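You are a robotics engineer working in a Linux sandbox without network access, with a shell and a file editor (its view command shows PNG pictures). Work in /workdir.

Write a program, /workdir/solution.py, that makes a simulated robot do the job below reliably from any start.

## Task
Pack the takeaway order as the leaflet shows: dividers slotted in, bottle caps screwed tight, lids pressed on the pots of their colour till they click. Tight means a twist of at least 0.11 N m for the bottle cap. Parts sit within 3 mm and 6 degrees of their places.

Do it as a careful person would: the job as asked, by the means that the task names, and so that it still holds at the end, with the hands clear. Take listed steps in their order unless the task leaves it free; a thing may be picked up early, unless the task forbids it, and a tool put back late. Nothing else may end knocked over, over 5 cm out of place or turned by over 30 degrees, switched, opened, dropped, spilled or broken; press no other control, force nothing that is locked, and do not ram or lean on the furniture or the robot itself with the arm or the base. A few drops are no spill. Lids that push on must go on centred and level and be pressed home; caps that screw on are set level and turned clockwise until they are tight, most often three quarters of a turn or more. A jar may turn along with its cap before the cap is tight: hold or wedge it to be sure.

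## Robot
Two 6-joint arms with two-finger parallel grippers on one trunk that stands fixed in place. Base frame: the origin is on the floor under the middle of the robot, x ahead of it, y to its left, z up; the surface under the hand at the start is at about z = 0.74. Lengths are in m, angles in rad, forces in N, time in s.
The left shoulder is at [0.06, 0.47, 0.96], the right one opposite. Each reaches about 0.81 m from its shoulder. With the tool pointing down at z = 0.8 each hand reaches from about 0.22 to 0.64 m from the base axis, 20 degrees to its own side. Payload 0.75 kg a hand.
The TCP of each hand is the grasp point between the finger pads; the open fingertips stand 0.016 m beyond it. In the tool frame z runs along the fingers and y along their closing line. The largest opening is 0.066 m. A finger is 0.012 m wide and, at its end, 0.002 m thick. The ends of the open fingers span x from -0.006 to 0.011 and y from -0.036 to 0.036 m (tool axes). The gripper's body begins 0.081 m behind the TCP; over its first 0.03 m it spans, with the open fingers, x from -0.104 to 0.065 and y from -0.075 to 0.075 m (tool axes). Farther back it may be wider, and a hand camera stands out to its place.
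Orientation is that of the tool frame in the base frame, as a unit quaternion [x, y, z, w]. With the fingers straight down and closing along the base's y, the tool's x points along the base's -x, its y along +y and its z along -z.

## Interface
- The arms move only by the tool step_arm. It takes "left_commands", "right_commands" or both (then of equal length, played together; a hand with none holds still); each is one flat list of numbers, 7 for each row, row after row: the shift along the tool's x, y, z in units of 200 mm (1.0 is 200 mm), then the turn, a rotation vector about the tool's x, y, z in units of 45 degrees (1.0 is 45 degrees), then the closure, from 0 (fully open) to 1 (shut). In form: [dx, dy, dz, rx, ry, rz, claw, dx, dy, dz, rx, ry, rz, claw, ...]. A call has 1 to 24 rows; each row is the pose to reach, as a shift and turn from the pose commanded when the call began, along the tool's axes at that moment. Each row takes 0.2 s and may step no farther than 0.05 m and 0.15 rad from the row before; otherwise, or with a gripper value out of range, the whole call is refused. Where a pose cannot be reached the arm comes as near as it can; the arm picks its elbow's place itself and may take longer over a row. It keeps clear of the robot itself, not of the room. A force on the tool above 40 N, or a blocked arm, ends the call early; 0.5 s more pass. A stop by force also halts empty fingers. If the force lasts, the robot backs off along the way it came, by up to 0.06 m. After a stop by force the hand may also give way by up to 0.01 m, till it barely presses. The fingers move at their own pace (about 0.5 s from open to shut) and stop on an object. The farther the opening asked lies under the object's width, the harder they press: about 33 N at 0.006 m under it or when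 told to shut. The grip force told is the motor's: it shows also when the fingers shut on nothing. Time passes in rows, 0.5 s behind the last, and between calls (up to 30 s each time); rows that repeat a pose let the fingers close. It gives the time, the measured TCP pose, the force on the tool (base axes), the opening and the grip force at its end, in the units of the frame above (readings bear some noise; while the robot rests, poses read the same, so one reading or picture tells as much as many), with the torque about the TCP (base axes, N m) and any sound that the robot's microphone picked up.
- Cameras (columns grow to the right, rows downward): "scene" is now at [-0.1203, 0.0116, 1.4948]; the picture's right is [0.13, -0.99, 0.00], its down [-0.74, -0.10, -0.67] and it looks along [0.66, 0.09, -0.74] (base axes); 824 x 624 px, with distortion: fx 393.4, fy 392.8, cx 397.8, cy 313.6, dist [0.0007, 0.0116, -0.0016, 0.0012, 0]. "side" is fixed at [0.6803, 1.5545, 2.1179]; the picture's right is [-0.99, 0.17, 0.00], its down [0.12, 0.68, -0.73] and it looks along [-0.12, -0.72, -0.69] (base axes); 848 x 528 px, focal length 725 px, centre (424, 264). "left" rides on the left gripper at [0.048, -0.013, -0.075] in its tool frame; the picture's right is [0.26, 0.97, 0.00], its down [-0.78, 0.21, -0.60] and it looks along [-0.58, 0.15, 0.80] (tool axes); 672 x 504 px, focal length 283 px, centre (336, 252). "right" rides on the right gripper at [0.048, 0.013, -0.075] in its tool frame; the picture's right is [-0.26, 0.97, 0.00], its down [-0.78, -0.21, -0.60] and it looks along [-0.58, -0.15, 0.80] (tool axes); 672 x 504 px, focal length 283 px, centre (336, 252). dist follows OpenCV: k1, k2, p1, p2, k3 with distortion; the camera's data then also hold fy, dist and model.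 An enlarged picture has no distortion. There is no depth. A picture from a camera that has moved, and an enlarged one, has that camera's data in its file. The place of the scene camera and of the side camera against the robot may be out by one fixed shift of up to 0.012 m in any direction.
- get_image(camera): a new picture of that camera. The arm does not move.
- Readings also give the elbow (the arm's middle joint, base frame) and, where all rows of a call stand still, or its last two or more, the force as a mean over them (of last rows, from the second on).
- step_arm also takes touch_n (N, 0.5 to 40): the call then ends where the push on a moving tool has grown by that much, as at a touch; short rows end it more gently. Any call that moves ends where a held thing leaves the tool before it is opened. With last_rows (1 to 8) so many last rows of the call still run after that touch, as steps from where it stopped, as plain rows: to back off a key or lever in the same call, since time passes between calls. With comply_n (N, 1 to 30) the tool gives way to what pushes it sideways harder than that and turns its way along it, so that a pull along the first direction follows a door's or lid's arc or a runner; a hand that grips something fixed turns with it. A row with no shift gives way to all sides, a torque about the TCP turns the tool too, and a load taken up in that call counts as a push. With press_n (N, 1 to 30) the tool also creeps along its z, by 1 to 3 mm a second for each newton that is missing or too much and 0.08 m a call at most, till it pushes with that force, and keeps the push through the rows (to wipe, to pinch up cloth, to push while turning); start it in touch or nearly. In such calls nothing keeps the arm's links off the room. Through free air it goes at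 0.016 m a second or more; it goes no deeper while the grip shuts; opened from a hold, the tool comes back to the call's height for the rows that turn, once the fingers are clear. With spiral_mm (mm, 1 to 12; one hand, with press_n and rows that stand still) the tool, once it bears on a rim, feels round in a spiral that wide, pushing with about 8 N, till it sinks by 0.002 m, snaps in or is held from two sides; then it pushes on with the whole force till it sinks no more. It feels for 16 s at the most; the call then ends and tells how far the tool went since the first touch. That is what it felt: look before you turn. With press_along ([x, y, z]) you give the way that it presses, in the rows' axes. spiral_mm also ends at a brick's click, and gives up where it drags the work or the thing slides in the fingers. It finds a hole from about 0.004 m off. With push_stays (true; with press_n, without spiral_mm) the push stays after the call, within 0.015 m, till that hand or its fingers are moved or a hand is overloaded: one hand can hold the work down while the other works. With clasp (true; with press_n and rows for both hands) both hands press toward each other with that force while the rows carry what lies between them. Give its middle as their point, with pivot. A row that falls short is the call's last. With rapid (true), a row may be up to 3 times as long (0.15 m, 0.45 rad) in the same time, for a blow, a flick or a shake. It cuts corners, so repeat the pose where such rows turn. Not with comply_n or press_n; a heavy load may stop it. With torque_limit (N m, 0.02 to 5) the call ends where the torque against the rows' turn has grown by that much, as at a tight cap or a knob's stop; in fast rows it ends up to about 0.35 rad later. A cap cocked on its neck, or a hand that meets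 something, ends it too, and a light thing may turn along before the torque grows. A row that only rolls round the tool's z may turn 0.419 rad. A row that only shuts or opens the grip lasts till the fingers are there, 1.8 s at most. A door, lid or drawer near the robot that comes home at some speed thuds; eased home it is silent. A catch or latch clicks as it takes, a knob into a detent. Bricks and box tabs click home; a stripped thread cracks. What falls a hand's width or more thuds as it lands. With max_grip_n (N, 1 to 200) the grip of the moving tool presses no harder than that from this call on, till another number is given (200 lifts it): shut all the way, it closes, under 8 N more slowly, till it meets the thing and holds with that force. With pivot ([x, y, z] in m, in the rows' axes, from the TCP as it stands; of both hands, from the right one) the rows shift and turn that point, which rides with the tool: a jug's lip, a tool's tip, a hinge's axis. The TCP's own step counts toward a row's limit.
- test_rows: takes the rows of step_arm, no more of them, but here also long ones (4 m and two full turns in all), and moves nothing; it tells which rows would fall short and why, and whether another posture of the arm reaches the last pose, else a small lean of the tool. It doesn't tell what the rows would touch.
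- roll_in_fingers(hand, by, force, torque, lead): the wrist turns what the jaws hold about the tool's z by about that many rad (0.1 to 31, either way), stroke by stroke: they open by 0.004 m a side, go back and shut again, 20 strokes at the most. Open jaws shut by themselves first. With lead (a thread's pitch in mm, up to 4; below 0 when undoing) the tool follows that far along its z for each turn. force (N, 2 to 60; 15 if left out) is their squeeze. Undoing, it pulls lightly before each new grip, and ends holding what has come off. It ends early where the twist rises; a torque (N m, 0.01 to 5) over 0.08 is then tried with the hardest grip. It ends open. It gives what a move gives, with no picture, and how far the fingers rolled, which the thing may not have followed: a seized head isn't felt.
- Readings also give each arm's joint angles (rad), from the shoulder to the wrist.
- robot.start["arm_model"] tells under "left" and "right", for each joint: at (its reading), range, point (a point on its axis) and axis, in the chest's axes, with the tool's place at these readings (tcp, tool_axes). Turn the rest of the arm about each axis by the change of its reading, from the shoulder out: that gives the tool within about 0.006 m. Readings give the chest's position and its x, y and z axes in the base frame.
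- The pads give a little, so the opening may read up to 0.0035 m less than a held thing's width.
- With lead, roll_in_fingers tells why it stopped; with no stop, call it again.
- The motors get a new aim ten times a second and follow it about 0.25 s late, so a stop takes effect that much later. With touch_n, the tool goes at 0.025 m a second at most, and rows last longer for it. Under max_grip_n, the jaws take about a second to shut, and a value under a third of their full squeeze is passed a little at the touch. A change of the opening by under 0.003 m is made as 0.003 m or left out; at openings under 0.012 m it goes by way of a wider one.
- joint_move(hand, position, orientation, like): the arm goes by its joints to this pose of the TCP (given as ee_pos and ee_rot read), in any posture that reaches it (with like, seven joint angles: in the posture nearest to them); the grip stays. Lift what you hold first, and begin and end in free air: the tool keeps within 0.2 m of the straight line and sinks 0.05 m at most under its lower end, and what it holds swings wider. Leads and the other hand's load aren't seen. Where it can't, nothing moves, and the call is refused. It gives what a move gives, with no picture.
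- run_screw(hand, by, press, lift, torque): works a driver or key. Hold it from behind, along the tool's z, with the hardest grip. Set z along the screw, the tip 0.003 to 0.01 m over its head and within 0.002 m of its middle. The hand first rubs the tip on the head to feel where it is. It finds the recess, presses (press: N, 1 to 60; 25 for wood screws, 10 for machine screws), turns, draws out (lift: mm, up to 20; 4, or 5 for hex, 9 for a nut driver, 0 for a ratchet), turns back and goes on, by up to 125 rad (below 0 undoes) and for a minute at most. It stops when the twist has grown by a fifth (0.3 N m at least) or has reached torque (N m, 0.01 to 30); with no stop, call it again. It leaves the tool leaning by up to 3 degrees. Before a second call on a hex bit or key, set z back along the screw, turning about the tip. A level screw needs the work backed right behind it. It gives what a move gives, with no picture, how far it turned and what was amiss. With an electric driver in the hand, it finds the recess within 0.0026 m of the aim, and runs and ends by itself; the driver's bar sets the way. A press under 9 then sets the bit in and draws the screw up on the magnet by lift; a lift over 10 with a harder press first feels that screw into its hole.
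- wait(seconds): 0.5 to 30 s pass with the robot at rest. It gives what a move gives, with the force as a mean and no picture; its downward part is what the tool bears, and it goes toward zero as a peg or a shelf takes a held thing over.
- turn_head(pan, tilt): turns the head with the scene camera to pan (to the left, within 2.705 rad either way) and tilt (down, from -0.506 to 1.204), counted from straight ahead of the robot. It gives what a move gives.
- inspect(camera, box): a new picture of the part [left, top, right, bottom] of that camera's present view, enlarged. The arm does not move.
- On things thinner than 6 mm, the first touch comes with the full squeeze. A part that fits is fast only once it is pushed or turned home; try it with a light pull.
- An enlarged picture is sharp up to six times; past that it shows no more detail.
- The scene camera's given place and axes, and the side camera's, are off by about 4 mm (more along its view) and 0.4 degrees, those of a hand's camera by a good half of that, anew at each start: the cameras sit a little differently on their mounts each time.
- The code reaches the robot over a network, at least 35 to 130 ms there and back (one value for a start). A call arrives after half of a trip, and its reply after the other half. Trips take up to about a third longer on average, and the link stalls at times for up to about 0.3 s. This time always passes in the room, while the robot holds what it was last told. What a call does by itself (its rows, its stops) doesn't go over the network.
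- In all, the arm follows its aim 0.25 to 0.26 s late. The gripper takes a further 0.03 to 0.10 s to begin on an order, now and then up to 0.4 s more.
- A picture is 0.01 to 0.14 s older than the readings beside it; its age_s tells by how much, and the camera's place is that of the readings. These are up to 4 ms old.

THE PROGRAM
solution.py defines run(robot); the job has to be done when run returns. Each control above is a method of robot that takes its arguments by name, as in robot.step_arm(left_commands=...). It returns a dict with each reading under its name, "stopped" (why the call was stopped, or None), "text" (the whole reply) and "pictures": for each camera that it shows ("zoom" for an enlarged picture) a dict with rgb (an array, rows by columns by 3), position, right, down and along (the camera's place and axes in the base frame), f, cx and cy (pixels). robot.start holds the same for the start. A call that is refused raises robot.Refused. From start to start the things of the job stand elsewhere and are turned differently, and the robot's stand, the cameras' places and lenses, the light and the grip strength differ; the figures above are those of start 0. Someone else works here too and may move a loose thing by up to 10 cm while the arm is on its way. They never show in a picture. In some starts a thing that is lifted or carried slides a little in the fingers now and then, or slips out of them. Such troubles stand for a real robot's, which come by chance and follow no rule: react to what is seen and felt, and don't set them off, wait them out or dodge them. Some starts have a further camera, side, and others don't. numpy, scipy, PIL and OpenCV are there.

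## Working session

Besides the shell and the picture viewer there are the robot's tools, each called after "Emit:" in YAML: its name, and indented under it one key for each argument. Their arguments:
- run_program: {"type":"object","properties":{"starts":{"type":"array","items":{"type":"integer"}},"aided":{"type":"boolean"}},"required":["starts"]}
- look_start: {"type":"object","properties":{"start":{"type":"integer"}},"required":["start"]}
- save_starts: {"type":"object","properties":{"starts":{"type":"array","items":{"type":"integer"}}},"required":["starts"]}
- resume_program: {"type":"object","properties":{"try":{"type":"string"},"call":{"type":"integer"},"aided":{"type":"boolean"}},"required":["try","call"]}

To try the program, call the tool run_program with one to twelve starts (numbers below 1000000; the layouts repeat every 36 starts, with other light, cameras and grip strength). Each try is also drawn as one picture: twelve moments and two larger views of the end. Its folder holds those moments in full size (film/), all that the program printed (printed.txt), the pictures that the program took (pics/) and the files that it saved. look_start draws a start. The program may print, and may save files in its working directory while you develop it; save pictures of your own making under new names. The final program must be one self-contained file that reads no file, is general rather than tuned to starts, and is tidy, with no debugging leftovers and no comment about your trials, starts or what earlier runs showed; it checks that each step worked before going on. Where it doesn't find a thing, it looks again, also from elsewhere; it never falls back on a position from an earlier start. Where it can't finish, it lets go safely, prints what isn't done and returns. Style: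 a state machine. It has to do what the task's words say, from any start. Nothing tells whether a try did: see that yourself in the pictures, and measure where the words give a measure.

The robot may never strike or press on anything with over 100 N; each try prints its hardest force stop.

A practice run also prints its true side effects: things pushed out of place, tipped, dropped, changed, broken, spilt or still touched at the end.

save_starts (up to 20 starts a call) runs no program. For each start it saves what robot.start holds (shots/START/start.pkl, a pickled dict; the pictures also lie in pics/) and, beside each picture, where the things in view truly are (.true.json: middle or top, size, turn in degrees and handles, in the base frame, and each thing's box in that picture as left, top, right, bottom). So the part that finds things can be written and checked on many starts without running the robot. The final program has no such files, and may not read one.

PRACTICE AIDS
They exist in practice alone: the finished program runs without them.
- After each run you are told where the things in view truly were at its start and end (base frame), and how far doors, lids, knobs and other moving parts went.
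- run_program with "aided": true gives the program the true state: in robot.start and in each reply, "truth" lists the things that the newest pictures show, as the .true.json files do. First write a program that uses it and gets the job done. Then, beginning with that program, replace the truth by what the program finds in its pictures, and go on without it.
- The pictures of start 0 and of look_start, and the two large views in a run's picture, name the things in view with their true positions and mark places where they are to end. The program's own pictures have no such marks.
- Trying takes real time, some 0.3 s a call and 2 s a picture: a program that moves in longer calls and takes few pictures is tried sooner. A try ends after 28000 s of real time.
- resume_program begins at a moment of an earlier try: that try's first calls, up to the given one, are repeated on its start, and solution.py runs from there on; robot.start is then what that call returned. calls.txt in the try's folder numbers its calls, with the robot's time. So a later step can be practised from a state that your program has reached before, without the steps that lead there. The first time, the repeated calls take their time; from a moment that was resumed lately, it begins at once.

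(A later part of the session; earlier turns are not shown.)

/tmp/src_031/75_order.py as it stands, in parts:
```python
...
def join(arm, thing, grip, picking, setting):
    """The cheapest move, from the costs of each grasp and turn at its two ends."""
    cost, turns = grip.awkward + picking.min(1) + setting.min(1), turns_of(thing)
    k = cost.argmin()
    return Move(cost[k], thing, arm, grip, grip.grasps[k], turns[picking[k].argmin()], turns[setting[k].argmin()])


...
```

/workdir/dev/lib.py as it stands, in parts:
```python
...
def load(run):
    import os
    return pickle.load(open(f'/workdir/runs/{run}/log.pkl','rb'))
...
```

```bash
cd /workdir; sed -n 1,150p runs/031_start116/notes.txt | cut -c1-200; cat dev/track.py; cat dev/harness.py
```

```text
   8   10.0 SURVEY
   8   10.0 ARRANGE
   8   10.0 CHOOSE long divider BRING right span 0 cost 6.9 lean 36 off 48 
  11   27.9 APPROACH long divider  fit 96/105
  17   33.4 GRIP long divider open 1.9 inhand [ 0.8 -0.1  1.2 -0.1 -0.6  0. ] fit 51/52
  32   52.0 CARRY long divider err [-1.7 -0.9 44.  -0.2  0.4  0.1] fit 47/50
  37   57.6 SET long divider err [-0.1  1.1  0.2  0.4  0.2 -0.1] fit 47/50
  39   60.6 RELEASE long divider  fit 47/50
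  40   60.6 CHECK long divider err [ 0.1  0.2  0.1  0.3  0.  -0.1] fit 99/110
  40   60.6 CHOOSE short divider BRING left span 0 cost 4.8 lean 36 off -30 
  47   80.5 APPROACH short divider  fit 104/107
  55   87.2 GRIP short divider open 2.2 inhand [ 1.1  0.1  2.8  0.3 -0.4  0. ] fit 37/44
  64   94.3 CARRY short divider err [-0.4 -0.2 48.1  0.2 -0.1  0. ] fit 31/44
  73  100.8 SLANT_IN short divider err [ 0.3  2.1 23.   0.1 -0.1  1.4] fit 34/39
  76  104.5 SET short divider err [ 0.9  0.1  0.2 -0.1 -0.1  0. ] fit 34/39
  78  106.7 RELEASE short divider  fit 34/39
  79  106.7 CHECK short divider err [-0.1  0.3  0.1 -0.2 -0.3 -0.2] fit 30/38
  79  106.7 CHOOSE short divider BRING left span 0 cost 5.2 lean 43 off -22 
  82  111.9 APPROACH short divider  fit 76/89
  91  120.2 GRIP short divider open 2.2 inhand [-1.1 -0.   0.5 -0.3  0.3  0.1] fit 42/56
 100  127.5 CARRY short divider err [-0.6 -0.3 48.6 -0.1 -0.1 -0.1] fit 44/55
 109  133.9 SLANT_IN short divider err [ 0.6 -0.4 21.1 -0.  -0.1 -1. ] fit 39/45
 118  144.2 SET short divider err [-0.2  0.7 -0.2  0.3 -0.1  0.2] fit 39/45
 120  146.4 RELEASE short divider  fit 39/45
 121  146.4 CHECK short divider err [-0.   0.4  0.2  0.3  0.1  0.2] fit 52/54
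 121  146.4 CHOOSE toast BRING left span 0 cost 5.5 lean 15 off 24 
 126  154.2 APPROACH toast  fit 101/103
 132  161.5 GRIP toast open 27.8 inhand [ 0.4  0.1  0.7 -0.3  1.5  1. ] fit 70/86
 145  173.2 CARRY toast err [-0.3  0.5 49.3  0.  -0.1  0.1] fit 57/82
 150  179.9 SET toast err [ 0.2  0.5 -0.1  0.2 -0.   0.1] fit 57/82
 152  182.3 RELEASE toast  fit 57/82
 153  182.3 CHECK toast err [-0.   0.1  0.4 -0.4 -0.3 -0.1] fit 103/105
 153  182.3 CHOOSE toast TIP left span 0 cost 19.9 lean 43 off 16 RELAY
 160  199.9 APPROACH toast  fit 75/75
 165  206.6 GRIP toast open 46.6 inhand [-894.6  651.3  -99.3  -75.6 -121.   -36.7] fit 74/75
 171  210.9 TIP toast open 28.6 fit 47/58
 171  210.9 CHOOSE toast BRING left span 0 cost 1.4 lean 12 off 12 
 182  226.9 CARRY toast err [-1.   0.8 49.   0.1  0.2 -0.1] fit 61/89
 186  232.6 SET toast err [-0.5 -0.5  1.2 -0.1 -0.  -0.2] fit 61/89
 188  235.1 RELEASE toast  fit 61/89
 189  235.1 CHECK toast err [-0.3 -0.5 -0.1 -0.4  0.1 -0.3] fit 114/116
 189  235.1 CHOOSE bottle BRING left span 0 cost 1.9 lean 22 off 0 
 195  245.0 APPROACH bottle  fit 151/170
 201  251.7 GRIP bottle open 53.0 inhand [-0.6  0.1  0.1 -0.   0.3 -0. ] fit 143/190
 205  260.5 CARRY bottle err [-1.8 -0.4 43.5 -0.   0.2 -0. ] fit 114/131
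 216  271.6 SET bottle err [ 0.7  0.7 -0.1  0.   0.1  0.1] fit 114/131
 218  274.0 RELEASE bottle  fit 114/131
 219  274.0 CHECK bottle err [ 0.6  0.8  0.1 -0.1 -0.2  0.1] fit 110/140
 219  274.0 CHOOSE bottle BRING left span 0 cost 0.9 lean 15 off 0 
 224  281.0 APPROACH bottle  fit 169/188
 230  287.8 GRIP bottle open 52.8 inhand [-0.7  0.1 -1.1  0.   0.   0. ] fit 143/186
 235  297.6 CARRY bottle err [ 1.3 -1.3 49.6 -0.4 -0.3  0. ] fit 112/131
 245  308.2 SET bottle err [ 0.2  0.1  0.1 -0.4  0.2 -0.3] fit 112/131
 247  310.7 RELEASE bottle  fit 112/131
 248  310.7 CHECK bottle err [ 0.2  0.5  0.3 -0.1 -0.2  0. ] fit 126/158
 248  310.7 CHOOSE bottle BRING left span 0 cost 0.7 lean 15 off 0 
 253  317.3 APPROACH bottle  fit 170/196
 259  324.5 GRIP bottle open 52.8 inhand [ 0.3 -0.1 -0.5 -0.2  0.1  0. ] fit 133/163
 266  335.5 CARRY bottle err [-0.3  0.2 45.4  0.   0.   0.1] fit 119/137
 272  343.1 SET bottle err [ 0.4  0.   0.  -0.1  0.2  0.3] fit 119/137
 274  345.7 RELEASE bottle  fit 119/137
 275  345.7 CHECK bottle err [ 1.3  0.6  0.2 -0.1 -0.1 -0.1] fit 127/160
 275  345.7 CHOOSE cap BRING left span 0 cost 2.4 lean 22 off 0 
 278  351.7 APPROACH cap  fit 62/69
 284  357.6 GRIP cap open 36.0 inhand [-0.4 -0.   0.  -0.4 -0.3 -0. ] fit 48/65
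 288  362.8 CARRY cap err [ 0.6  0.4 19.  -0.4  0.3  0.4] fit 57/67
 294  368.8 SET cap err [ 1.1  0.3 -0.  -0.  -0.3  0.1] fit 57/67
 296  371.0 RELEASE cap  fit 57/67
 297  371.0 CHECK cap err [ 0.   0.   0.2  0.4 -0.3  0.2] fit 63/70
 297  371.0 CHOOSE cap SCREW left span 112 cost 4.7 lean 36 off 0 
 302  377.4 APPROACH cap  fit 56/69
 312  392.6 SCREW cap err [  0.    0.    0.2   0.2  -0.4 -59.9] fit 56/68
 314  394.9 RELEASE cap  fit 56/68
 315  394.9 CHECK cap err [  0.1   0.1  -0.4   0.2  -0.5 -59.9] fit 59/69
 315  394.9 CHOOSE cap SCREW left span 112 cost 4.7 lean 36 off 0 
 321  404.9 APPROACH cap  fit 58/68
 330  420.2 SCREW cap err [  0.1  -0.1  -0.8   0.2  -0.5 -60. ] fit 53/64
 332  422.4 RELEASE cap  fit 53/64
 333  422.4 CHECK cap err [  0.1  -0.   -1.4   0.2   0.2 -60. ] fit 62/69
 333  422.4 CHOOSE cap SCREW left span 112 cost 4.7 lean 36 off 0 
 337  430.8 APPROACH cap  fit 56/67
 347  447.4 SCREW cap err [  0.1  -0.2  -1.8   0.1   0.1 -59.9] fit 57/67
 349  449.6 RELEASE cap  fit 57/67
 350  449.6 CHECK cap err [  0.1  -0.2  -2.4   0.1   0.2 -60. ] fit 65/69
 350  449.6 CHOOSE cap SCREW left span 112 cost 4.7 lean 36 off 0 
 356  459.0 APPROACH cap  fit 55/68
 366  474.0 SCREW cap err [  0.1  -0.3  -3.    0.2  -0.1 -60. ] fit 59/67
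 368  476.2 RELEASE cap  fit 59/67
 369  476.2 CHECK cap err [  0.   -0.3  -3.5   0.3  -0.1 -59.9] fit 67/69
 369  476.2 CHOOSE cap SCREW left span 68 cost 6.0 lean 22 off 0 
 372  483.1 APPROACH cap  fit 63/70
 382  497.7 SCREW cap err [  0.2  -0.1  -4.2   0.    0.2 -37.4] fit 62/69
 384  499.9 RELEASE cap  fit 62/69
 385  499.9 CHECK cap err [  0.2  -0.2  -4.5   1.    0.7 -37.5] fit 61/70
 385  499.9 CHOOSE cap SCREW left span 45 cost 8.6 lean 22 off 0 
 388  505.0 APPROACH cap  fit 61/70
 398  518.7 SCREW cap err [  0.3  -0.1  -4.8   0.3   0.9 -22.6] fit 59/69
 400  521.1 RELEASE cap  fit 59/69
 401  521.1 CHECK cap err [  0.3  -0.1  -4.9   0.5   1.4 -22.6] fit 59/70
 401  521.1 CHOOSE cap SCREW left span 45 cost 8.6 lean 22 off 0 
 404  525.8 APPROACH cap  fit 60/70
 417  539.3 SCREW cap err [  0.3  -0.2  -5.2  -0.1   1.2 -22.6] fit 58/69
 419  541.5 RELEASE cap  fit 58/69
 420  541.5 CHECK cap err [ 0.1 -0.  -4.5 -0.  -0.7 -0.3] fit 60/70
 420  541.5 CHOOSE bottle NUDGE left span 0 cost 1.0 lean 22 off 0 
 425  546.1 APPROACH bottle  fit 99/130
 431  551.3 GRIP bottle open 35.5 inhand [ 1.3 -0.3  0.8 -0.2 -0.7  0. ] fit 91/127
 434  554.8 SET bottle err [ 0.4 -0.4  0.8 -0.1  0.   0.1] fit 91/127
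 436  557.0 RELEASE bottle  fit 91/127
 437  557.0 CHECK bottle err [-0.7 -0.7  0.2 -0.1  0.2 -0. ] fit 108/140
 437  557.0 CHOOSE cap BRING left span 0 cost 1.2 lean 15 off 0 
 442  563.6 APPROACH cap  fit 63/70
 449  569.6 GRIP cap open 36.0 inhand [-1.3  0.2  1.1 -0.7  0.1 -0. ] fit 55/66
 453  575.6 CARRY cap err [ 0.9  0.9 18.7 -0.   0.1 -0.2] fit 57/67
 462  584.5 SET cap err [ 2.1  0.6  1.5  0.  -0.5  0. ] fit 57/67
 464  586.7 RELEASE cap  fit 57/67
 465  586.7 CHECK cap err [-0.  -0.   0.6 -0.3  0.9  0.1] fit 62/70
 465  586.7 CHOOSE cap SCREW left span 135 cost 3.3 lean 22 off 0 
 468  592.9 APPROACH cap  fit 60/70
 480  609.4 SCREW cap err [ -0.    0.1  -0.   -0.4   0.7 -75. ] fit 60/67
 482  611.6 RELEASE cap  fit 60/67
 483  611.6 CHECK cap err [ -0.    0.1  -0.9   0.6   0.5 -75.1] fit 57/65
 483  611.6 CHOOSE cap SCREW left span 135 cost 3.4 lean 22 off 0 
 486  620.2 APPROACH cap  fit 57/70
 496  635.2 SCREW cap err [ -0.1   0.1  -1.4  -0.2   0.5 -75.1] fit 58/68
 498  637.4 RELEASE cap  fit 58/68
 499  637.4 CHECK cap err [ -0.1   0.1  -2.    0.4   0.3 -75. ] fit 56/64
 499  637.4 CHOOSE cap SCREW left span 135 cost 3.3 lean 22 off 0 
 503  646.9 APPROACH cap  fit 64/70
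 514  662.8 SCREW cap err [ -0.2   0.1  -2.6  -0.1   0.4 -75. ] fit 64/70
 516  665.0 RELEASE cap  fit 64/70
 517  665.0 CHECK cap err [ -0.1   0.1  -3.3   0.3   0.1 -74.9] fit 61/64
 517  665.0 CHOOSE cap SCREW left span 112 cost 3.6 lean 15 off 0 
 520  673.2 APPROACH cap  fit 60/70
 531  690.9 SCREW cap err [ -0.1   0.   -3.8  -0.2   0.7 -59.9] fit 61/70
 533  693.4 RELEASE cap  fit 61/70
 534  693.4 CHECK cap err [ -0.1   0.   -4.3   0.7   0.4 -59.8] fit 63/70
 534  693.4 CHOOSE cap SCREW left span 45 cost 8.3 lean 15 off 0 
 537  700.1 APPROACH cap  fit 66/70
 550  715.8 SCREW cap err [ -0.   -0.   -4.6   0.2   0.3 -30.3] fit 64/70
 552  718.0 RELEASE cap  fit 64/70
 553  718.0 CHECK cap err [ -0.   -0.1  -4.7  -0.    0.4 -30.3] fit 66/70
 553  718.0 CHOOSE cap SCREW left span 45 cost 8.2 lean 15 off 0 
 558  724.0 APPROACH cap  fit 66/70
 569  734.5 SCREW cap err [  0.1  -0.1  -5.   -0.4   0.7 -29.9] fit 64/70
 571  736.7 RELEASE cap  fit 64/70
 572  736.7 CHECK cap err [ 0.  -0.  -4.5 -0.3 -0.1 -7.6] fit 64/70
 572  736.7 CHOOSE bottle NUDGE left span 0 cost 0.5 lean 15 off 0 
 577  742.5 APPROACH bottle  fit 117/153
 583  748.3 GRIP bottle open 35.3 inhand [ 0.7 -0.2  0.1 -0.2  0.1  0. ] fit 109/146
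"""track.py RUN A B KIND: the belief about a kind of thing before each look, against the truth."""
exec(open('/workdir/dev/lib.py').read())
run=sys.argv[1]; a,b=int(sys.argv[2]),int(sys.argv[3]); kind=sys.argv[4]; D=load(run)
for l in D['looks']:
    if a<=l[0]<=b:
        job,cam,around,pic,tr=relook(run,l[0],D); w=job.world; T=[t for t in w.things if t.kind==kind]
        f=lambda t:'%s y%.1f l%.1f'%((carry(t.pose,t.shape.body.middle)/MM).round(1),yaw_of(t.pose)/DEG,lean_of(t.pose)/DEG)
        before=[f(t) for t in T]; w.look(cam,around)
        print(l[0],cam.name[0],job.state.name,' | '.join('%s -> %s %s'%(x,f(t),'%d/%d'%(t.fit.matched,t.fit.expected)) for x,t in zip(before,T) if t.fit),'TRUE',*['%s y%.0f t%.0f'%((np.array(t['centre'])*1000).round(),t['yaw'],t['tilt']) for t in tr or [] if KIND.get(t['name'],t['name'])==kind])


# ---- development harness
import pickle, time, io, base64, zlib, traceback
np.set_printoptions(precision=4, suppress=True, linewidth=200)
RESUME=None
class Recorder:
    def __init__(s, robot):
        s.robot=robot; s.start=robot.start; s.Refused=robot.Refused; s.log=[('start',{},s.pack(robot.start))]; s.truth=robot.start.get('truth'); s.n=0; s.spent=0; s.marks=[]; s.looks=[]; s.notes=[]; s.clock=robot.start.get('clock',0)
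    def pack(s,r):
        r=dict(r)
        if r.get('pictures'): r['pictures']={k:{**p,'rgb':cv2.imencode('.png',p['rgb'],[cv2.IMWRITE_PNG_COMPRESSION,1])[1].tobytes()} for k,p in r['pictures'].items()}
        return r
    def __getattr__(s,name):
        f=getattr(s.robot,name)
        def call(**kw):
            t=time.time(); r=f(**kw); s.spent+=time.time()-t; s.n+=1; s.log.append((name,kw,s.pack(r))); s.clock=r.get('clock',s.clock); s.last=r
            if 'truth' in r: s.truth=r['truth']
            return r
        return call
    def save(s,**extra):
        pickle.dump(dict(log=s.log,marks=s.marks,looks=s.looks,notes=s.notes,**extra),open('log.pkl','wb'))
def all_grips(): return {**GRIPS,**{k:v for k,v in globals().items() if isinstance(v,Grip)}}
def freeze(job):
    names={id(v):('shape',k) for k,v in SHAPES.items()}; names.update({id(v):('grip',k) for k,v in all_grips().items()})
    class P(pickle.Pickler):
        def persistent_id(s,o):
            if o is job.world.robot: return ('robot',0)
            if isinstance(o,type) and globals().get(o.__name__) is o and o.__module__==Job.__module__: return ('class',o.__name__)
            if isinstance(o,State): return ('state',o.name)
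            if isinstance(o,Purpose): return ('purpose',o.name)
            return names.get(id(o))
    f=io.BytesIO(); P(f,2).dump(job); return zlib.compress(f.getvalue(),1)
def thaw(data,robot):
    job=thaw0(data,robot)
    for t in job.world.things: t.upset=getattr(t,'upset',False)
    return job
def thaw0(data,robot):
    class U(pickle.Unpickler):
        def persistent_load(s,p): return {'robot':lambda k:robot,'shape':SHAPES.get,'class':globals().get,'state':lambda k:State[k],'purpose':lambda k:Purpose[k],'grip':all_grips().get}[p[0]](p[1])
    return U(io.BytesIO(zlib.decompress(data))).load()
def note(job,*a):
    r=job.world.robot; r.notes.append('%4d %6.1f '%(r.n,r.clock)+' '.join(map(str,a)))
def drive(job,stop=lambda job:False):
    r=job.world.robot
    try:
        while job.state is not State.DONE and not stop(job):
            r.marks.append((r.n,job.state.name,freeze(job)))
            m=job.move; st=job.state
            k=job.troubles; job.step()
            if job.troubles>k: note(job,'TROUBLE')
            m=job.move
            if m and m.thing:
                t=m.thing; extra=''
                if st is State.CHOOSE and m.grasp is not None: extra='%s %s span %.0f cost %.1f lean %.0f off %.0f %s'%(m.purpose.name,m.arm.name,m.span/DEG,m.cost,lean_of(m.grasp@pose(turn(0,np.pi)))/DEG,carry(m.grasp,PAD)[0]/MM,'' if m.slot else 'RELAY')
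                elif st is State.GRIP: extra='open %.1f inhand %s'%(m.arm.opening/MM,(to_twist(m.grasp@t.local)/np.repeat([MM,DEG],3)).round(1))
                elif st.name=='TIP': extra='open %.1f'%(m.arm.opening/MM)
                elif st.name in('CARRY','SET','CHECK','SCREW','PRESS','SLANT_IN','BACK_OUT'):
                    e=to_twist(inv(m.target)@t.pose)/np.repeat([MM,DEG],3); extra='err %s'%e.round(1)
                if t.fit and st is not State.CHOOSE: extra+=' fit %d/%d'%(t.fit.matched,t.fit.expected)
                note(job,st.name,t.kind,extra)
            else: note(job,st.name)
    except Exception: print(traceback.format_exc()[-1500:])
    r.marks.append((r.n,job.state.name,freeze(job)))
JOB=[]; _look=World.look
def logged_look(w,camera,around=None,focus=None):
    if JOB: w.robot.looks.append((w.robot.n+1,camera.name,around,{},freeze(JOB[0])))
    _look(w,camera,around,focus)
    if not JOB: return View(w.photograph(camera,around),camera.grey)
World.look=logged_look
def begin(robot):
    JOB.append(begin2(robot)); return JOB[0]
def begin2(robot):
    robot=Recorder(robot)
    if RESUME:
        robot.n=RESUME[0]; job=thaw(base64.b64decode(RESUME[1]),robot)
        for t in job.world.things: t.steady=getattr(t,'steady',False)
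        return job
    return Job(robot)
def finish(job):
    r=job.world.robot; r.save(first=RESUME[0] if RESUME else 0); open('notes.txt','w').write('\n'.join(r.notes)+'\n'); print('calls',r.n,'clock',r.clock,'done',sum(s.done for st in job.steps for s in st))
import re
def tell(job,what,M,push,pic=True):
    w=job.world; r=w.robot.last; a=push.arm; pic=pic and w.robot.truth is not None
    if pic: w.photograph(w.scene,carry(job.move.thing.pose,box((-50,50),(-50,50),(-110,40))))
    T=sorted([t for t in w.robot.truth if 'div' not in t['name'] and norm(np.array(t['centre'][:2])-M[:2,3])<.02],key=lambda t:t['centre'][2]) if pic else []
    note(job,'   ',what,'d',((a.pose@push.frame-job.move.thing.pose)[:3,3]/MM).round(1),'F',a.force.round(),'Tz %.2f'%a.torque[2],(r['stopped'] or '')[:18],
         'b %s y%.0f t%.0f z%.0f t%.0f rel %.0f'%((np.array(T[0]['centre'])*1e3).astype(int),T[0]['yaw'],T[0]['tilt'],T[1]['centre'][2]*1e3,T[1]['tilt'],(T[1]['yaw']-T[0]['yaw'])%360) if len(T)==2 else '',*[l[:90] for l in r['text'].split('\n') if not re.match('left|right|chest|head|clock|stopped',l)])

KIND={'takeaway carrier':'carrier','ayran bottle':'bottle','relish pot':'red pot','mustard pot':'yellow pot','herb dip pot':'green pot','wrapped toast':'toast','bottle cap':'cap','red pot lid':'red lid','green pot lid':'green lid','yellow pot lid':'yellow lid'}
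def judge(job):
    """True misses at the end, in an aided run."""
    w=job.world
    if w.robot.truth is None: return
    T={}
    for cam in w.cameras:
        w.photograph(cam)
        for t in w.robot.truth: T[t['name'],tuple(t['centre'])]=t
    T=list(T.values()); c=[t for t in T if 'carrier' in t['name']][0]
    C=upright([*c['centre'][:2],TABLE],yaw_of(w.carrier.pose)+wrap(c['yaw']*DEG-yaw_of(w.carrier.pose),np.pi)); out=[]
    for s in job.slots:
        if not s.thing: continue
        M=C@(s.below.place if s.below else np.eye(4))@s.place
        own=[t for t in T if KIND.get(t['name'],t['name'])==s.kind]
        if not own: continue
        t=min(own,key=lambda t:norm(t['centre'][:2]-M[:2,3])); d=norm(t['centre'][:2]-M[:2,3])/MM
        yaw=0 if SHAPES[s.kind].round else wrap(t['yaw']*DEG-yaw_of(M),np.pi)/DEG
        out.append('%s%.1f%s%s%s'%(s.kind[0]+s.kind[-1],d,'/y%.0f'%yaw if abs(yaw)>1.5 else '','/t%.0f'%t['tilt'] if t['tilt']>1 else '','/z%.0f'%((t['foot_top_z'][0]-M[2,3])/MM) if abs(t['foot_top_z'][0]-M[2,3])>1.2*MM else ''))
    print('true',' '.join(out))
```

```bash
cd /workdir; sed -n 150,320p runs/031_start116/notes.txt | grep -v "cap " | cut -c1-160; cat dev/lib.py; cat src/70_planning.py | sed -n 1,100p
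```

```text
 583  748.3 GRIP bottle open 35.3 inhand [ 0.7 -0.2  0.1 -0.2  0.1  0. ] fit 109/146
 592  756.7 SET bottle err [ 0.5 -0.1  0.9  0.3 -0.1  0.3] fit 109/146
 594  758.9 RELEASE bottle  fit 109/146
 595  758.9 CHECK bottle err [ 0.7 -0.7  0.4 -0.1  0.1 -0. ] fit 136/171
 693  901.6 CHOOSE bottle NUDGE left span 0 cost 0.1 lean 8 off 0 
 698  907.0 APPROACH bottle  fit 117/149
 706  914.8 GRIP bottle open 35.8 inhand [-0.3  0.   1.4 -0.   0.1 -0. ] fit 102/139
 713  921.6 SET bottle err [-0.4 -0.1  1.7 -0.  -0.   0.1] fit 102/139
 715  923.8 RELEASE bottle  fit 102/139
 716  923.8 CHECK bottle err [ 0.1 -0.2  0.3 -0.1  0.1  0. ] fit 131/166
 716  923.8 CHOOSE yellow pot BRING right span 0 cost 13.2 lean 50 off 0 RELAY
 721  940.1 APPROACH yellow pot  fit 70/73
 727  945.7 GRIP yellow pot open 50.9 inhand [-2.   0.  -0.4  0.5  0.7 -0.1] fit 111/126
 732  957.0 CARRY yellow pot err [ 0.8 -1.3 10.2 -0.3  0.   0. ] fit 119/124
 734  958.8 SET yellow pot err [ 0.9  0.2  0.7 -0.1 -0.1  0. ] fit 119/124
 736  961.5 RELEASE yellow pot  fit 119/124
 737  961.5 CHECK yellow pot err [ 0.5  0.2  0.5  0.2 -0.2 -0. ] fit 79/84
 737  961.5 CHOOSE green pot BRING right span 0 cost 9.8 lean 22 off 0 RELAY
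 741  970.9 TROUBLE
 741  970.9 APPROACH green pot 
 743  973.1 RECOVER green pot 
 751  979.7 SURVEY green pot  fit 36/37
 751  979.7 ARRANGE green pot  fit 36/37
 751  979.7 CHOOSE red pot BRING right span 0 cost 9.5 lean 0 off 0 RELAY
 755  993.6 APPROACH red pot  fit 130/130
 761  999.1 GRIP red pot open 50.9 inhand [ 1.2 -0.1  3.6 -0.1 -0.2  0. ] fit 119/124
 770 1008.9 CARRY red pot err [ 1.3  1.2  9.9  0.1 -0.1  0. ] fit 121/124
 772 1011.7 SET red pot err [ 0.6 -0.9  0.  -0.  -0.2 -0.2] fit 121/124
 774 1014.0 RELEASE red pot  fit 121/124
 775 1014.0 CHECK red pot err [ 0.6 -0.5 -0.   0.1  0.4 -0.1] fit 130/130
 775 1014.0 CHOOSE green pot BRING right span 0 cost 10.2 lean 0 off 0 RELAY
 778 1020.9 APPROACH green pot  fit 129/129
 784 1026.6 GRIP green pot open 50.4 inhand [ 0.7 -0.3  1.9 -0.  -0.   0. ] fit 121/127
 789 1034.0 CARRY green pot err [-0.4 -0.4 11.4 -0.2  0.2  0.1] fit 117/125
 791 1036.1 SET green pot err [ 0.3  1.2  0.3  0.3 -0.1 -0.2] fit 117/125
 793 1038.3 RELEASE green pot  fit 117/125
 794 1038.3 CHECK green pot err [-0.1  1.1  0.2  0.1  0.6 -0. ] fit 129/130
 794 1038.3 CHOOSE red pot BRING left span 0 cost 3.4 lean 22 off 0 
 799 1053.4 APPROACH red pot  fit 128/129
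 809 1062.4 GRIP red pot open 50.9 inhand [-2.4  0.2 -2.7  0.3  0.   0. ] fit 122/124
 814 1070.8 CARRY red pot err [ 1.  -0.7 49.  -0.2  0.  -0.2] fit 105/124
 822 1079.0 SET red pot err [ 0.2  0.1  0.4  0.2  0.1 -0.4] fit 105/124
 824 1081.2 RELEASE red pot  fit 105/124
 825 1081.2 CHECK red pot err [-0.6  0.9  0.1  0.1  0.3  0.1] fit 84/94
 825 1081.2 CHOOSE green pot BRING left span 0 cost 2.7 lean 22 off 0 
 830 1089.4 APPROACH green pot  fit 125/129
 836 1094.9 GRIP green pot open 51.4 inhand [-0.5 -0.1  1.8 -0.3 -0.5  0. ] fit 103/125
 841 1103.8 CARRY green pot err [-0.7  0.3 48.5  0.2  0.1  0.6] fit 110/123
 845 1108.7 SET green pot err [ 0.3 -0.5  0.8 -0.2 -0.   0.1] fit 110/123
 847 1111.0 RELEASE green pot  fit 110/123
 848 1111.0 CHECK green pot err [ 0.7 -0.1  0.   0.  -0.2 -0.1] fit 84/104
 848 1111.0 CHOOSE yellow pot BRING left span 0 cost 1.8 lean 15 off 0 
 853 1118.9 APPROACH yellow pot  fit 129/129
 859 1125.0 GRIP yellow pot open 50.9 inhand [ 1.2  0.1  2.  -0.1 -0.3 -0.1] fit 120/124
 863 1131.4 CARRY yellow pot err [ 0.6 -1.  50.7 -0.1 -0.3  0.1] fit 107/117
 871 1139.9 SET yellow pot err [ 0.5 -0.   1.7 -0.2 -0.  -0.1] fit 107/117
 873 1142.1 RELEASE yellow pot  fit 107/117
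 874 1142.1 CHECK yellow pot err [ 0.5  0.2 -0.   0.4  0.1 -0. ] fit 94/116
 874 1142.1 CHOOSE red lid BRING right span 0 cost 10.1 lean 22 off 0 RELAY
 882 1160.9 APPROACH red lid  fit 100/100
 888 1165.9 GRIP red lid open 57.6 inhand [-0.9 -0.   1.1  0.2  0.1  0. ] fit 95/98
 892 1172.5 CARRY red lid err [-1.3  3.   8.8  0.   0.   0.3] fit 92/97
 894 1174.7 SET red lid err [ 0.9  0.5  0.2  0.1  0.1 -0.5] fit 92/97
 896 1177.2 RELEASE red lid  fit 92/97
 897 1177.2 CHECK red lid err [ 1.1  0.4  0.3  0.4 -0.  -0.6] fit 97/100
 897 1177.2 CHOOSE green lid BRING right span 0 cost 11.2 lean 0 off 0 RELAY
 900 1186.2 APPROACH green lid  fit 91/100
 907 1191.9 GRIP green lid open 57.8 inhand [-0.7 -0.  -1.7 -0.4  0.2  0. ] fit 91/99
 911 1198.6 CARRY green lid err [ 0.5 -1.1  9.9 -0.5 -0.2  0.3] fit 96/101
 913 1200.5 SET green lid err [ 2.2  0.3  0.3  0.1 -0.2 -0.1] fit 96/101
 915 1203.6 RELEASE green lid  fit 96/101
 916 1203.6 CHECK green lid err [ 2.1  0.5  0.2 -0.1 -0.3 -0. ] fit 95/100
 916 1203.6 CHOOSE yellow lid BRING right span 0 cost 11.0 lean 15 off 0 RELAY
 919 1211.3 APPROACH yellow lid  fit 99/101
 925 1216.4 GRIP yellow lid open 57.1 inhand [-1.6 -0.   0.2 -0.1  0.2  0.1] fit 94/99
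 929 1225.4 CARRY yellow lid err [-0.1  0.6 10.  -0.1 -0.1 -0. ] fit 93/99
 931 1227.4 SET yellow lid err [-0.8  1.   0.3  0.2  0.2  0.2] fit 93/99
 933 1229.5 RELEASE yellow lid  fit 93/99
 934 1229.5 CHECK yellow lid err [-0.7  0.9  0.2  0.2 -0.2  0.2] fit 96/101
 934 1229.5 CHOOSE green lid BRING left span 0 cost 4.1 lean 29 off 0 
 942 1250.6 APPROACH green lid  fit 98/100
 948 1255.8 GRIP green lid open 58.1 inhand [-2.6  0.  -1.7  0.   0.2 -0. ] fit 80/99
 953 1265.5 CARRY green lid err [ 0.7 -0.1 17.   0.  -0.6 -0. ] fit 60/64
 956 1268.9 SET green lid err [ 0.1 -0.6  0.9 -0.2  0.2 -0.1] fit 60/64
 958 1271.1 RELEASE green lid  fit 60/64
 959 1271.1 CHECK green lid err [-0.  -0.1  1.4  0.2  0.1  0. ] fit 61/69
 959 1271.1 CHOOSE green lid PRESS left span 0 cost 5.6 lean 8 off 0 
 964 1279.8 APPROACH green lid  fit 57/68
 972 1288.6 PRESS green lid err [ -0.1  -0.    1.4   0.2  -0.2 -74.9] fit 57/68
 974 1290.7 RELEASE green lid  fit 57/68
 975 1290.7 CHECK green lid err [  0.    0.    0.    1.1  -0.3 -67.5] fit 48/65
 975 1290.7 CHOOSE red lid BRING left span 0 cost 2.7 lean 22 off 0 
 977 1295.6 APPROACH red lid  fit 97/101
 983 1301.0 GRIP red lid open 57.8 inhand [-0.7  0.   1.7  0.  -0.4 -0. ] fit 93/98
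 988 1309.7 CARRY red lid err [ 1.5  1.2 18.4  0.2  0.   0.2] fit 61/65
 991 1313.0 SET red lid err [-0.6 -1.3  0.7 -0.2  0.1 -0.1] fit 61/65
 993 1315.0 RELEASE red lid  fit 61/65
 994 1315.0 CHECK red lid err [-0.1 -0.1  1.4 -0.6  0.6 -0.2] fit 72/77
 994 1315.0 CHOOSE red lid PRESS left span 0 cost 5.7 lean 8 off 0 
 999 1322.5 APPROACH red lid  fit 70/75
1007 1332.1 PRESS red lid err [-0.1 -0.2  1.5 -0.6  0.2 15.1] fit 70/75
1009 1334.2 RELEASE red lid  fit 70/75
1010 1334.2 CHECK red lid err [ 0.   0.   0.  -0.1 -0.2  7.7] fit 65/76
1010 1334.2 CHOOSE yellow lid BRING left span 0 cost 2.5 lean 15 off 0 
1015 1342.0 APPROACH yellow lid  fit 99/101
1021 1347.6 GRIP yellow lid open 58.1 inhand [-0.5  0.  -0.3 -0.3 -0.   0. ] fit 91/98
1026 1356.2 CARRY yellow lid err [ 0.9  0.1 17.2 -0.  -0.1 -0.2] fit 66/74
1030 1360.6 SET yellow lid err [ 0.6 -0.7  0.9  0.3 -0.2 -0.1] fit 66/74
1032 1362.6 RELEASE yellow lid  fit 66/74
1033 1362.6 CHECK yellow lid err [ 0.1 -0.1  1.3  0.2 -0.7 -0.1] fit 76/80
1033 1362.6 CHOOSE yellow lid PRESS left span 0 cost 6.0 lean 0 off 0 
1038 1368.8 APPROACH yellow lid  fit 75/81
1047 1378.7 PRESS yellow lid err [ 0.2 -0.1  1.4  0.  -0.6 15.1] fit 75/81
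1049 1380.7 RELEASE yellow lid  fit 75/81
1050 1380.7 CHECK yellow lid err [ 0.   0.   0.   0.4 -0.2 22.6] fit 71/77
1050 1380.7 CHOOSE
1056 1388.8 REVIEW
1056 1388.8 TROUBLE
1056 1388.8 CHOOSE
1056 1388.8 RECOVER
1062 1388.8 SURVEY
1062 1388.8 ARRANGE
1062 1388.8 TROUBLE
1062 1388.8 CHOOSE
1062 1388.8 RECOVER
1068 1388.8 SURVEY
1068 1388.8 ARRANGE
1068 1388.8 TROUBLE
1068 1388.8 CHOOSE
1068 1388.8 RECOVER
1074 1388.8 SURVEY
1074 1388.8 ARRANGE
1074 1388.8 TROUBLE
1074 1388.8 CHOOSE
1074 1388.8 RECOVER
1080 1388.8 SURVEY
1080 1388.8 ARRANGE
1080 1388.8 CHOOSE
1083 1388.8 REVIEW
1083 1388.8 CHOOSE
1083 1388.8 REPORT
"""Loads the source modules into one namespace, plus drawing helpers."""
import re, glob, sys, pickle, json, time
from PIL import Image
for _f in sorted(glob.glob(__import__('os').environ.get('SRC','/workdir/src')+'/[0-9]*.py')): exec(compile(open(_f).read(),_f,'exec'))
np.set_printoptions(precision=4, suppress=True, linewidth=200)
def cam_of(pic):
    R=np.stack([pic['right'],pic['down'],pic['along']],1); u,_,v=np.linalg.svd(R)
    return pose(u@v,pic['position'])
def draw_edges(im,view,edges,k=1,col=None):
    off=edges.offsets(view,1.5) if len(edges) else []
    for p,o in zip(edges.pixels,off):
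        c=col or ((0,255,0) if abs(o)<0.9 else (255,0,255))
        cv2.circle(im,(int((p[0]*k-.5)*16),int((p[1]*k-.5)*16)),int(11*max(1,k*0.7)),c,-1,cv2.LINE_AA,4)
    return im
def sheet(ims,fn='/tmp/a.png',Wd=2040):
    x=y=h=0; S=Image.new('RGB',(Wd,6000))
    for i in ims:
        if x+i.shape[1]>Wd: x=0;y+=h;h=0
        S.paste(Image.fromarray(i),(x,y)); x+=i.shape[1]+4; h=max(h,i.shape[0]+4)
    S=S.crop((0,0,Wd,y+h)); S.thumbnail((1500,1300),Image.LANCZOS); S.save(fn)
def label(im,t,y=14,c=(255,255,0)):
    cv2.putText(im,str(t),(3,y),0,0.45,(0,0,0),3); cv2.putText(im,str(t),(3,y),0,0.45,c,1); return im
def plot(series,W=1000,H=230,title='',x=None):
    im=np.full((H,W,3),255,'u1'); lo=min(np.nanmin(s) for s in series); hi=max(np.nanmax(s) for s in series)+1e-9
    for k,s in enumerate(series):
        xs=np.arange(len(s)) if x is None else np.asarray(x); xs=(xs-xs.min())/(np.ptp(xs)+1e-9)
        p=np.c_[60+xs*(W-70),H-8-(np.asarray(s)-lo)/(hi-lo)*(H-16)].astype('i4'); c=[(200,0,0),(0,0,220),(0,150,0),(200,130,0)][k%4]
        if x is None: cv2.polylines(im,[p],False,c,1,cv2.LINE_AA)
        for u in p: cv2.circle(im,tuple(map(int,u)),2,c,-1)
    for t in np.linspace(lo,hi,5): cv2.putText(im,'%.3g'%t,(0,int(H-4-(t-lo)/(hi-lo)*(H-16))),0,0.4,(0,0,0))
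    if x is not None: title+=' x %.3g..%.3g'%(np.min(x),np.max(x))
    cv2.putText(im,title,(70,14),0,0.45,(0,0,0)); return im
def unpack(r):
    r=dict(r)
    if r.get('pictures'): r['pictures']={k:{**p,'rgb':cv2.imdecode(np.frombuffer(p['rgb'],'u1'),1)} for k,p in r['pictures'].items()}
    return r
def load(run):
    import os
    return pickle.load(open(f'/workdir/runs/{run}/log.pkl','rb'))
def qread(r,name):
    side=SIDES[name]; q=np.delete(r[name+'_joint angles'],2); _,_,tool,axes,points=link_poses(side,q); J=np.cross(axes,tool[:3,3]-points).T
    return q+J.T@np.linalg.solve(J@J.T+0.01*np.eye(3),r[name+'_ee_pos']-shoulder(side)-tool[:3,3])
KIND={'takeaway carrier':'carrier','ayran bottle':'bottle','relish pot':'red pot','mustard pot':'yellow pot','herb dip pot':'green pot','wrapped toast':'toast','bottle cap':'cap','red pot lid':'red lid','green pot lid':'green lid','yellow pot lid':'yellow lid'}
class Replay:
    """Feeds logged pictures to a World."""
    def __init__(s,run):
        s.L=load(run)['log']; s.start=unpack(s.L[0][2]); s.w=World(s); s.w.photograph=lambda c,a=None: s.pic; s.i=0
    def steps(s):
        for s.i,(m,k,r) in enumerate(s.L):
            if s.i==0: continue
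            if 'left_ee_pos' in r: s.w.read(r)
            if m in('inspect','get_image'):
                s.pic=list(unpack(r)['pictures'].values())[0]; s.truth=r.get('truth')
                yield (s.w.scene if k['camera']=='scene' else s.w.arms[k['camera']=='right'].camera),(None if m=='get_image' else 1)
def overlay(w,cam,view,pic,k=1):
    im=cv2.resize(pic['rgb'],None,fx=k,fy=k,interpolation=cv2.INTER_CUBIC) if k!=1 else pic['rgb'].copy()
    for t in w.things:
        if t.known:
            e=Edges(view,w.group(cam,[t]),inv(cam.pose)@t.pose); draw_edges(im,view,e,k)
    return im
def vs_truth(w,truth):
    out=[]
    for t in truth:
        kind=KIND.get(t['name'],t['name']); c=[x for x in w.things if x.kind==kind and x.known]
        if not c: out.append((kind,None)); continue
        d=[carry(x.pose,[0,0,x.shape.size[2]/2])-t['centre'] for x in c]; j=int(np.argmin([norm(e) for e in d]))
        out.append((kind,np.r_[d[j]*1000,0 if c[j].shape.round else wrap(yaw_of(c[j].pose)-t['yaw']*DEG,np.pi)/DEG]))
    return out
def seed(w,truth,sig=0.4):
    for t in truth:
        kind=KIND.get(t['name'],t['name']); x=[x for x in w.things if x.kind==kind and not x.known][0]
        x.reset(None,upright([*t['centre'][:2],t['foot_top_z'][0]],0 if x.shape.round else t['yaw']*DEG),sigmas(sig,0.5 if 'div' in kind else 0.1,1 if 'div' in kind else 0.1,0.3)); x.found=True
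exec(compile(open('/workdir/dev/harness.py').read(),'harness','exec'))
def cam_before(D,n): return D['log'][n-1-D['first']][1].get('camera')
def relook(run,n,D=None):
    """Repeats the logged look of call n with the present code."""
    D=D or load(run); _,name,around,kw,data=[l for l in D['looks'] if l[0]==n][0]
    job=thaw(data,None); w=job.world
    for t in w.things:
        if not hasattr(t,'steady'): t.steady=bool(t.fit and t.fit.good) and cam_before(D,n)!=name and D['log'][n-1-D['first']][0] in('inspect','get_image')
    look=w.look; w.look=lambda c,a=None: look(c,a,job.move and job.move.thing)
    r=unpack(D['log'][n-D['first']][2]); pic=list(r['pictures'].values())[0]
    w.photograph=lambda c,a=None: pic; cam=w.scene if name=='scene' else w.arms[name=='right'].camera
    return job,cam,around,pic,r.get('truth')
def show(run,ns,k=1,fn='/tmp/a.png',raw=False):
    D=load(run); ims=[]
    for n in [n for n in ns if any(l[0]==n for l in D['looks'])]:
        job,cam,around,pic,tr=relook(run,n,D); w=job.world; v=w.look(cam,around)
        im=cv2.resize(pic['rgb'],None,fx=k,fy=k,interpolation=cv2.INTER_CUBIC) if raw else overlay(w,cam,v,pic,k)
        ims.append(label(im,'%d %s %s'%(n,cam.name,job.state.name)))
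        print(n,' '.join('%s:%d/%d'%(t.kind[:3]+t.kind[-1],t.fit.matched,t.fit.expected) for t in w.things if t.fit),'missing',[t.kind for t in w.things if not t.known])
    sheet(ims,fn,min(2040,sum(i.shape[1]+4 for i in ims)))


# ---------------------------------------------------------------------------------------------------- planning

PAD = np.array([3.6, 0, 14]) * MM       # middle of the fingertips' pads, in the tool's frame
FINGER_POINTS = np.concatenate([skin(FINGERTIP, 5 * MM), skin(KNUCKLE, 12 * MM)])
PALM_POINTS = np.concatenate([skin(part, 18 * MM) for part in PALM])
HEADINGS = np.arange(48) * np.pi / 24
FLIPS = np.array([0, np.pi])
CRUISE = TABLE + 0.13                   # above the tallest loose thing


@dataclass(eq=False)
class Grip:
    """How a kind of thing is held. Lengths are in millimetres."""
    width: float
    height: float               # of the fingertips above its foot
    force: float
    spare: float                # by how much the fingers are wider as they come
    slack: float                # and as they leave
    rise: float                 # from where they hold it to where they are clear of it, in metres
    play: np.ndarray = None     # standard deviations of its pose in its place
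    gates: tuple = ()           # heights over its place at which it enters something, with tolerances along x and y
    offsets: tuple = (0,)       # places along its length
    shares: tuple = (1,)        # of that height, at which it may be held as well
    leans: tuple = (0, 8, -8, 15, -15, 22, -22, 29, -29, 36, -36, 43, 50, 57)     # degrees, along its length
    tilts: tuple = (0,)         # degrees, across it

    def __post_init__(self):
        choices = np.meshgrid(self.leans, self.tilts, self.offsets, self.shares)
        lean, tilt, offset, share = (choice.ravel() for choice in choices)
        R = turn(0, tilt * DEG) @ pointing(0 * lean, lean * DEG)
        height = share * self.height + 2 * np.cos(lean * DEG) + 5 * np.abs(np.sin(lean * DEG))
        pads = np.c_[offset, np.clip(0.1 * tilt, -3, 3), height] * MM
        self.grasps = pose(R, pads - R @ PAD)       # the tool in the thing's frame
        self.awkward = (lean / 22) ** 2 + (tilt / 10) ** 2 + (offset / 30) ** 2 + ((1 - share) / 0.3) ** 2

    def opening_for(self, thing):
        """The fingers come less wide for what stands in the carrier."""
        return self.width + (self.slack if thing.slot and not thing.slot.below else self.spare)

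    def only(self, grasp):
        grip = replace(self)
        grip.grasps, grip.awkward = grasp[None], np.zeros(1)
        return grip


GRIPS = {
    'long divider': Grip(3, 22, 30, 18, 9, 0.04, sigmas(0.5, 1, 1, 0.3), ((31, 0.8, 3), (15, 3, 0.8)),
                         (0, 16, -16, 48, -48, 62, -62)),
    'short divider': Grip(3, 22, 30, 11, 9, 0.04, sigmas(0.5, 1, 2, 2), ((38, 0.8, 2), (19, 3, 0.8)),
                          (16, -16, 22, -22, 30, -30, 40, -40, 50, -50)),
    'toast': Grip(29, 52, 5, 24, 12, 0.05, sigmas(2.5, 0.7, 1.5, 1.5), ((38, 3, 1.5),), (0, 12, -12, 24, -24)),
    'bottle': Grip(54, 62, 25, 12, 9, 0.07, sigmas(2, 0.5, 0.7, 1), ((38, 2, 2),)),
    'cap': Grip(36, 3, 20, 18, 10, 0.035, sigmas(0.4, 2, 2, 1), ((8, 0.8, 0.8),)),
    **{c + ' pot': Grip(51, 39, 12, 14, 7, 0.035, sigmas(2, 0.5, 0.7, 1), ((38, 3, 3),)) for c in SAUCES},
    **{c + ' lid': Grip(58.5, 2, 12, 7.5, 5, 0.03, sigmas(0.4, 2.5, 2, 1), ((7, 0.8, 0.8),)) for c in SAUCES},
}
BY_CAP = replace(GRIPS['bottle'], width=36, height=112, force=60, spare=18, slack=12, rise=0.035)
BY_LID = replace(GRIPS['red pot'], width=58.5, height=47, spare=7.5, slack=5, rise=0.03)
TIPPING = replace(GRIPS['toast'], spare=37, leans=(0, 12, -12, 24, -24), offsets=(0, 16, -16),
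                  tilts=(*range(-54, -11, 6), *range(12, 55, 6)))
ON_ITS_SIDE = {kind: replace(grip, leans=np.outer((36, 43, 50, 57, 72, 90), (1, -1)), shares=(1, 0.7, 0.4))
               for kind, grip in GRIPS.items() if SHAPES[kind].lying is not None}
TWIST = Grip(36, 4.5, 60, 18, 14, 0.035)
THUMB = Grip(0, 10, 10, 0, 0, 0.035)


def finger_points(opening):
    half = FINGER_POINTS + [0, opening / 2, 0]
    return np.concatenate([half, half * [1, -1, 1]])


def palm_points(arm):
    return np.concatenate([PALM_POINTS, carry(arm.camera.local, skin(LENS_HOUSING, 11 * MM))])


def clearance(poses, points, obstacles, far=0.03):
    """The least distance between some points, at each of their poses, and the obstacles; at most `far`."""
    least = np.full(len(poses), far)
    middle = (points.min(0) + points.max(0)) / 2
    centres, radius = carry(poses, middle), norm(points - middle, axis=1).max()
    for body, M in obstacles:
        near = body.distance(carry(inv(M), centres), radius + far) < radius + far
        if near.any():
            distances = body.distance(carry(inv(M) @ poses[near], points), far)
            least[near] = np.minimum(least[near], distances.min(1))
    return least


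def reach_cost(arm, tools, rise):
    """How awkward it is for an arm to hold the tool at each pose and to lift it from there; infinite if it can't."""
    q = arm.joints_for(tools)
    fine = arm.reaches(tools, 0.07) & arm.reaches(shift(z=rise) @ tools, 0.03)
    return np.where(fine, (np.maximum(1.0 - q[..., 2], 0) / 0.25) ** 2 + (q[..., 5] / 2.2) ** 2, np.inf)


def stance_cost(arm, tools, opening, obstacles, target, rise):
    """Like reach_cost, with what a narrow space around the hand adds. The fingers may come near the target."""
    cost = reach_cost(arm, tools, rise)
```

```bash
cd /workdir; cat > dev/yaws.py <<'E'
"""yaws.py RUN...: true yaw of the short dividers against the carrier, where it changes."""
import sys,pickle,numpy as np
for run in sys.argv[1:]:
    try: D=pickle.load(open(f'/workdir/runs/{run}/log.pkl','rb'))
    except Exception as e: continue
    notes=[n for n in D['notes'] if 'CHOOSE' in n]; last={}; C=None; out=[]
    for i,(m,k,r) in enumerate(D['log']):
        n=i+D['first']; T=r.get('truth')
        if not T or not r.get('pictures'): continue
        c=[t for t in T if 'carrier' in t['name']]
        if c: C=c[0]
        if not C or not c: continue
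        a=np.radians(C['yaw']); R=np.array([[np.cos(a),np.sin(a)],[-np.sin(a),np.cos(a)]])
        for t in T:
            if t['name']=='short divider' and t['centre'][2]<0.764:
                p=R@(np.array(t['centre'][:2])-C['centre'][:2])*1e3
                if abs(p[1])<5 and abs(abs(p[0])-32.5)<6:
                    key=p[0]*np.cos(a)>0 if abs(np.cos(a))>0.5 else p[0]*np.sin(a)>0; y=(t['yaw']-C['yaw'])%180-90
                    if key not in last or abs(y-last[key])>1.2:
                        ch=[x for x in notes if int(x.split()[0])<=n][-1].split()
                        out.append('%d:%s %+.0f(%s)'%(n,'AB'[int(key)],y,' '.join(ch[3:6]).replace('divider','d').replace(' left','').replace(' right','').replace(' span',''))); last[key]=y
    if out: print(run,'|',' '.join(out))
E
export OMP_NUM_THREADS=1 OPENBLAS_NUM_THREADS=1; ls runs | grep -E "^0(2[4-9]|3)" | tr '\n' ' '; echo; python3 dev/yaws.py $(ls runs | grep -E "^0(2[5-9]|3)") | cut -c1-420
```

```text
025_start8 026_start37 026_start38 026_start39 026_start40 026_start41 026_start42 026_start44 026_start45 026_start50 026_start51 026_start52 026_start53 027_start73 027_start75 027_start76 027_start78 027_start80 027_start87 027_start88 027_start89 028_start109 028_start123 028_start18 028_start19 028_start20 028_start21 028_start22 028_start23 028_start24 028_start25 029_start18 030_start18 031_start111 031_start116 031_start159 031_start54 
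025_start8 | 229:A +1(toast TIP) 229:B +0(toast TIP)
026_start37 | 90:B +0(short d OFFER) 170:A +0(toast BRING)
026_start38 | 72:B +0(short d BRING) 106:A +1(toast BRING)
026_start39 | 75:B +0(short d BRING) 109:A +0(toast BRING) 483:B +5(cap SCREW) 505:A -11(cap SCREW) 607:B +1(bottle NUDGE) 607:A -9(bottle NUDGE) 672:A -7(cap SCREW) 690:A -5(cap SCREW) 749:A -3(cap SCREW) 768:A -1(cap SCREW) 810:A +1(cap SCREW) 833:A +8(cap SCREW) 858:B +3(cap SCREW) 858:A +15(cap SCREW) 881:A +13(cap SCREW)
026_start40 | 98:B +0(short d BRING) 134:A +0(toast BRING)
026_start41 | 80:B +0() 129:A +0(toast BRING)
026_start42 | 98:B +0(short d BRING) 135:A +0(toast BRING) 447:A -9(cap SCREW) 471:B +4(cap SCREW) 516:B +0(bottle NUDGE) 516:A -7(bottle NUDGE) 632:A -5(cap SCREW) 674:A -3(cap SCREW)
026_start44 | 78:A +0(short d BRING) 115:B +0(toast BRING)
026_start45 | 76:B +0(short d BRING) 110:A +0(toast BRING) 308:A +5(cap SCREW) 576:A +3(short d NUDGE) 590:A +0(bottle NUDGE)
026_start50 | 73:A +0(short d BRING) 111:B +0(toast BRING)
026_start51 | 74:B +0(short d BRING) 110:A +1(toast BRING) 273:B +14(bottle BRING)
026_start52 | 75:A +0(short d BRING) 115:B +0(toast BRING)
026_start53 | 95:A +0(short d OFFER) 154:B +0(toast BRING)
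027_start73 | 146:A +0(short d OFFER) 202:B +0(toast BRING) 482:A +3(cap SCREW) 953:B +9(yellow lid BRING)
027_start75 | 76:B +0(short d BRING) 111:A -1(toast BRING) 464:B +3(bottle NUDGE)
027_start76 | 75:B +0(short d BRING) 108:A +0(toast BRING)
027_start78 | 117:B +1(short d BRING) 151:A -1(toast BRING)
027_start80 | 75:A +0(short d BRING) 109:B +0(toast BRING) 589:B -2(bottle NUDGE)
027_start87 | 92:B -1(short d BRING) 166:A +0(toast BRING) 665:B +3(cap SCREW) 685:B +5(bottle NUDGE) 913:A +2(cap SCREW) 955:B +1(cap BRING) 1078:A +4(cap SCREW)
027_start88 | 70:A -1(short d BRING) 111:B +1(toast BRING)
027_start89 | 128:A -1(short d OFFER) 181:B +0(toast BRING)
028_start109 | 88:B +1(short d OFFER) 143:A +0(toast BRING) 381:A +2(bottle NUDGE)
028_start123 | 113:B +0(short d BRING) 149:A +0(toast BRING) 595:B +3(bottle NUDGE)
028_start18 | 95:B +0(short d OFFER) 151:A +0(toast BRING)
028_start19 | 72:B +0(short d BRING) 112:A +1(toast BRING) 585:A +5(bottle NUDGE) 615:A +0(red pot BRING)
028_start20 | 73:A +0(short d BRING) 111:B +0(toast BRING)
028_start21 | 72:A +0(short d BRING) 109:B -1(toast BRING)
028_start22 | 86:B +1(short d BRING) 120:A -1(toast BRING)
028_start23 | 103:A +0(short d BRING) 139:B +1(toast BRING)
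028_start24 | 94:A +0(short d BRING) 129:B +0(toast BRING)
028_start25 | 72:A +0(short d BRING) 109:B +0(toast BRING) 339:A +2(bottle NUDGE)Traceback (most recent call last):
  File "/workdir/dev/yaws.py", line 20, in <module>
    ch=[x for x in notes if int(x.split()[0])<=n][-1].split()
       ~~~~~~~~~~~~~~~~~~~~~~~~~~~~~~~~~~~~~~~~~~^^^^
IndexError: list index out of range
```

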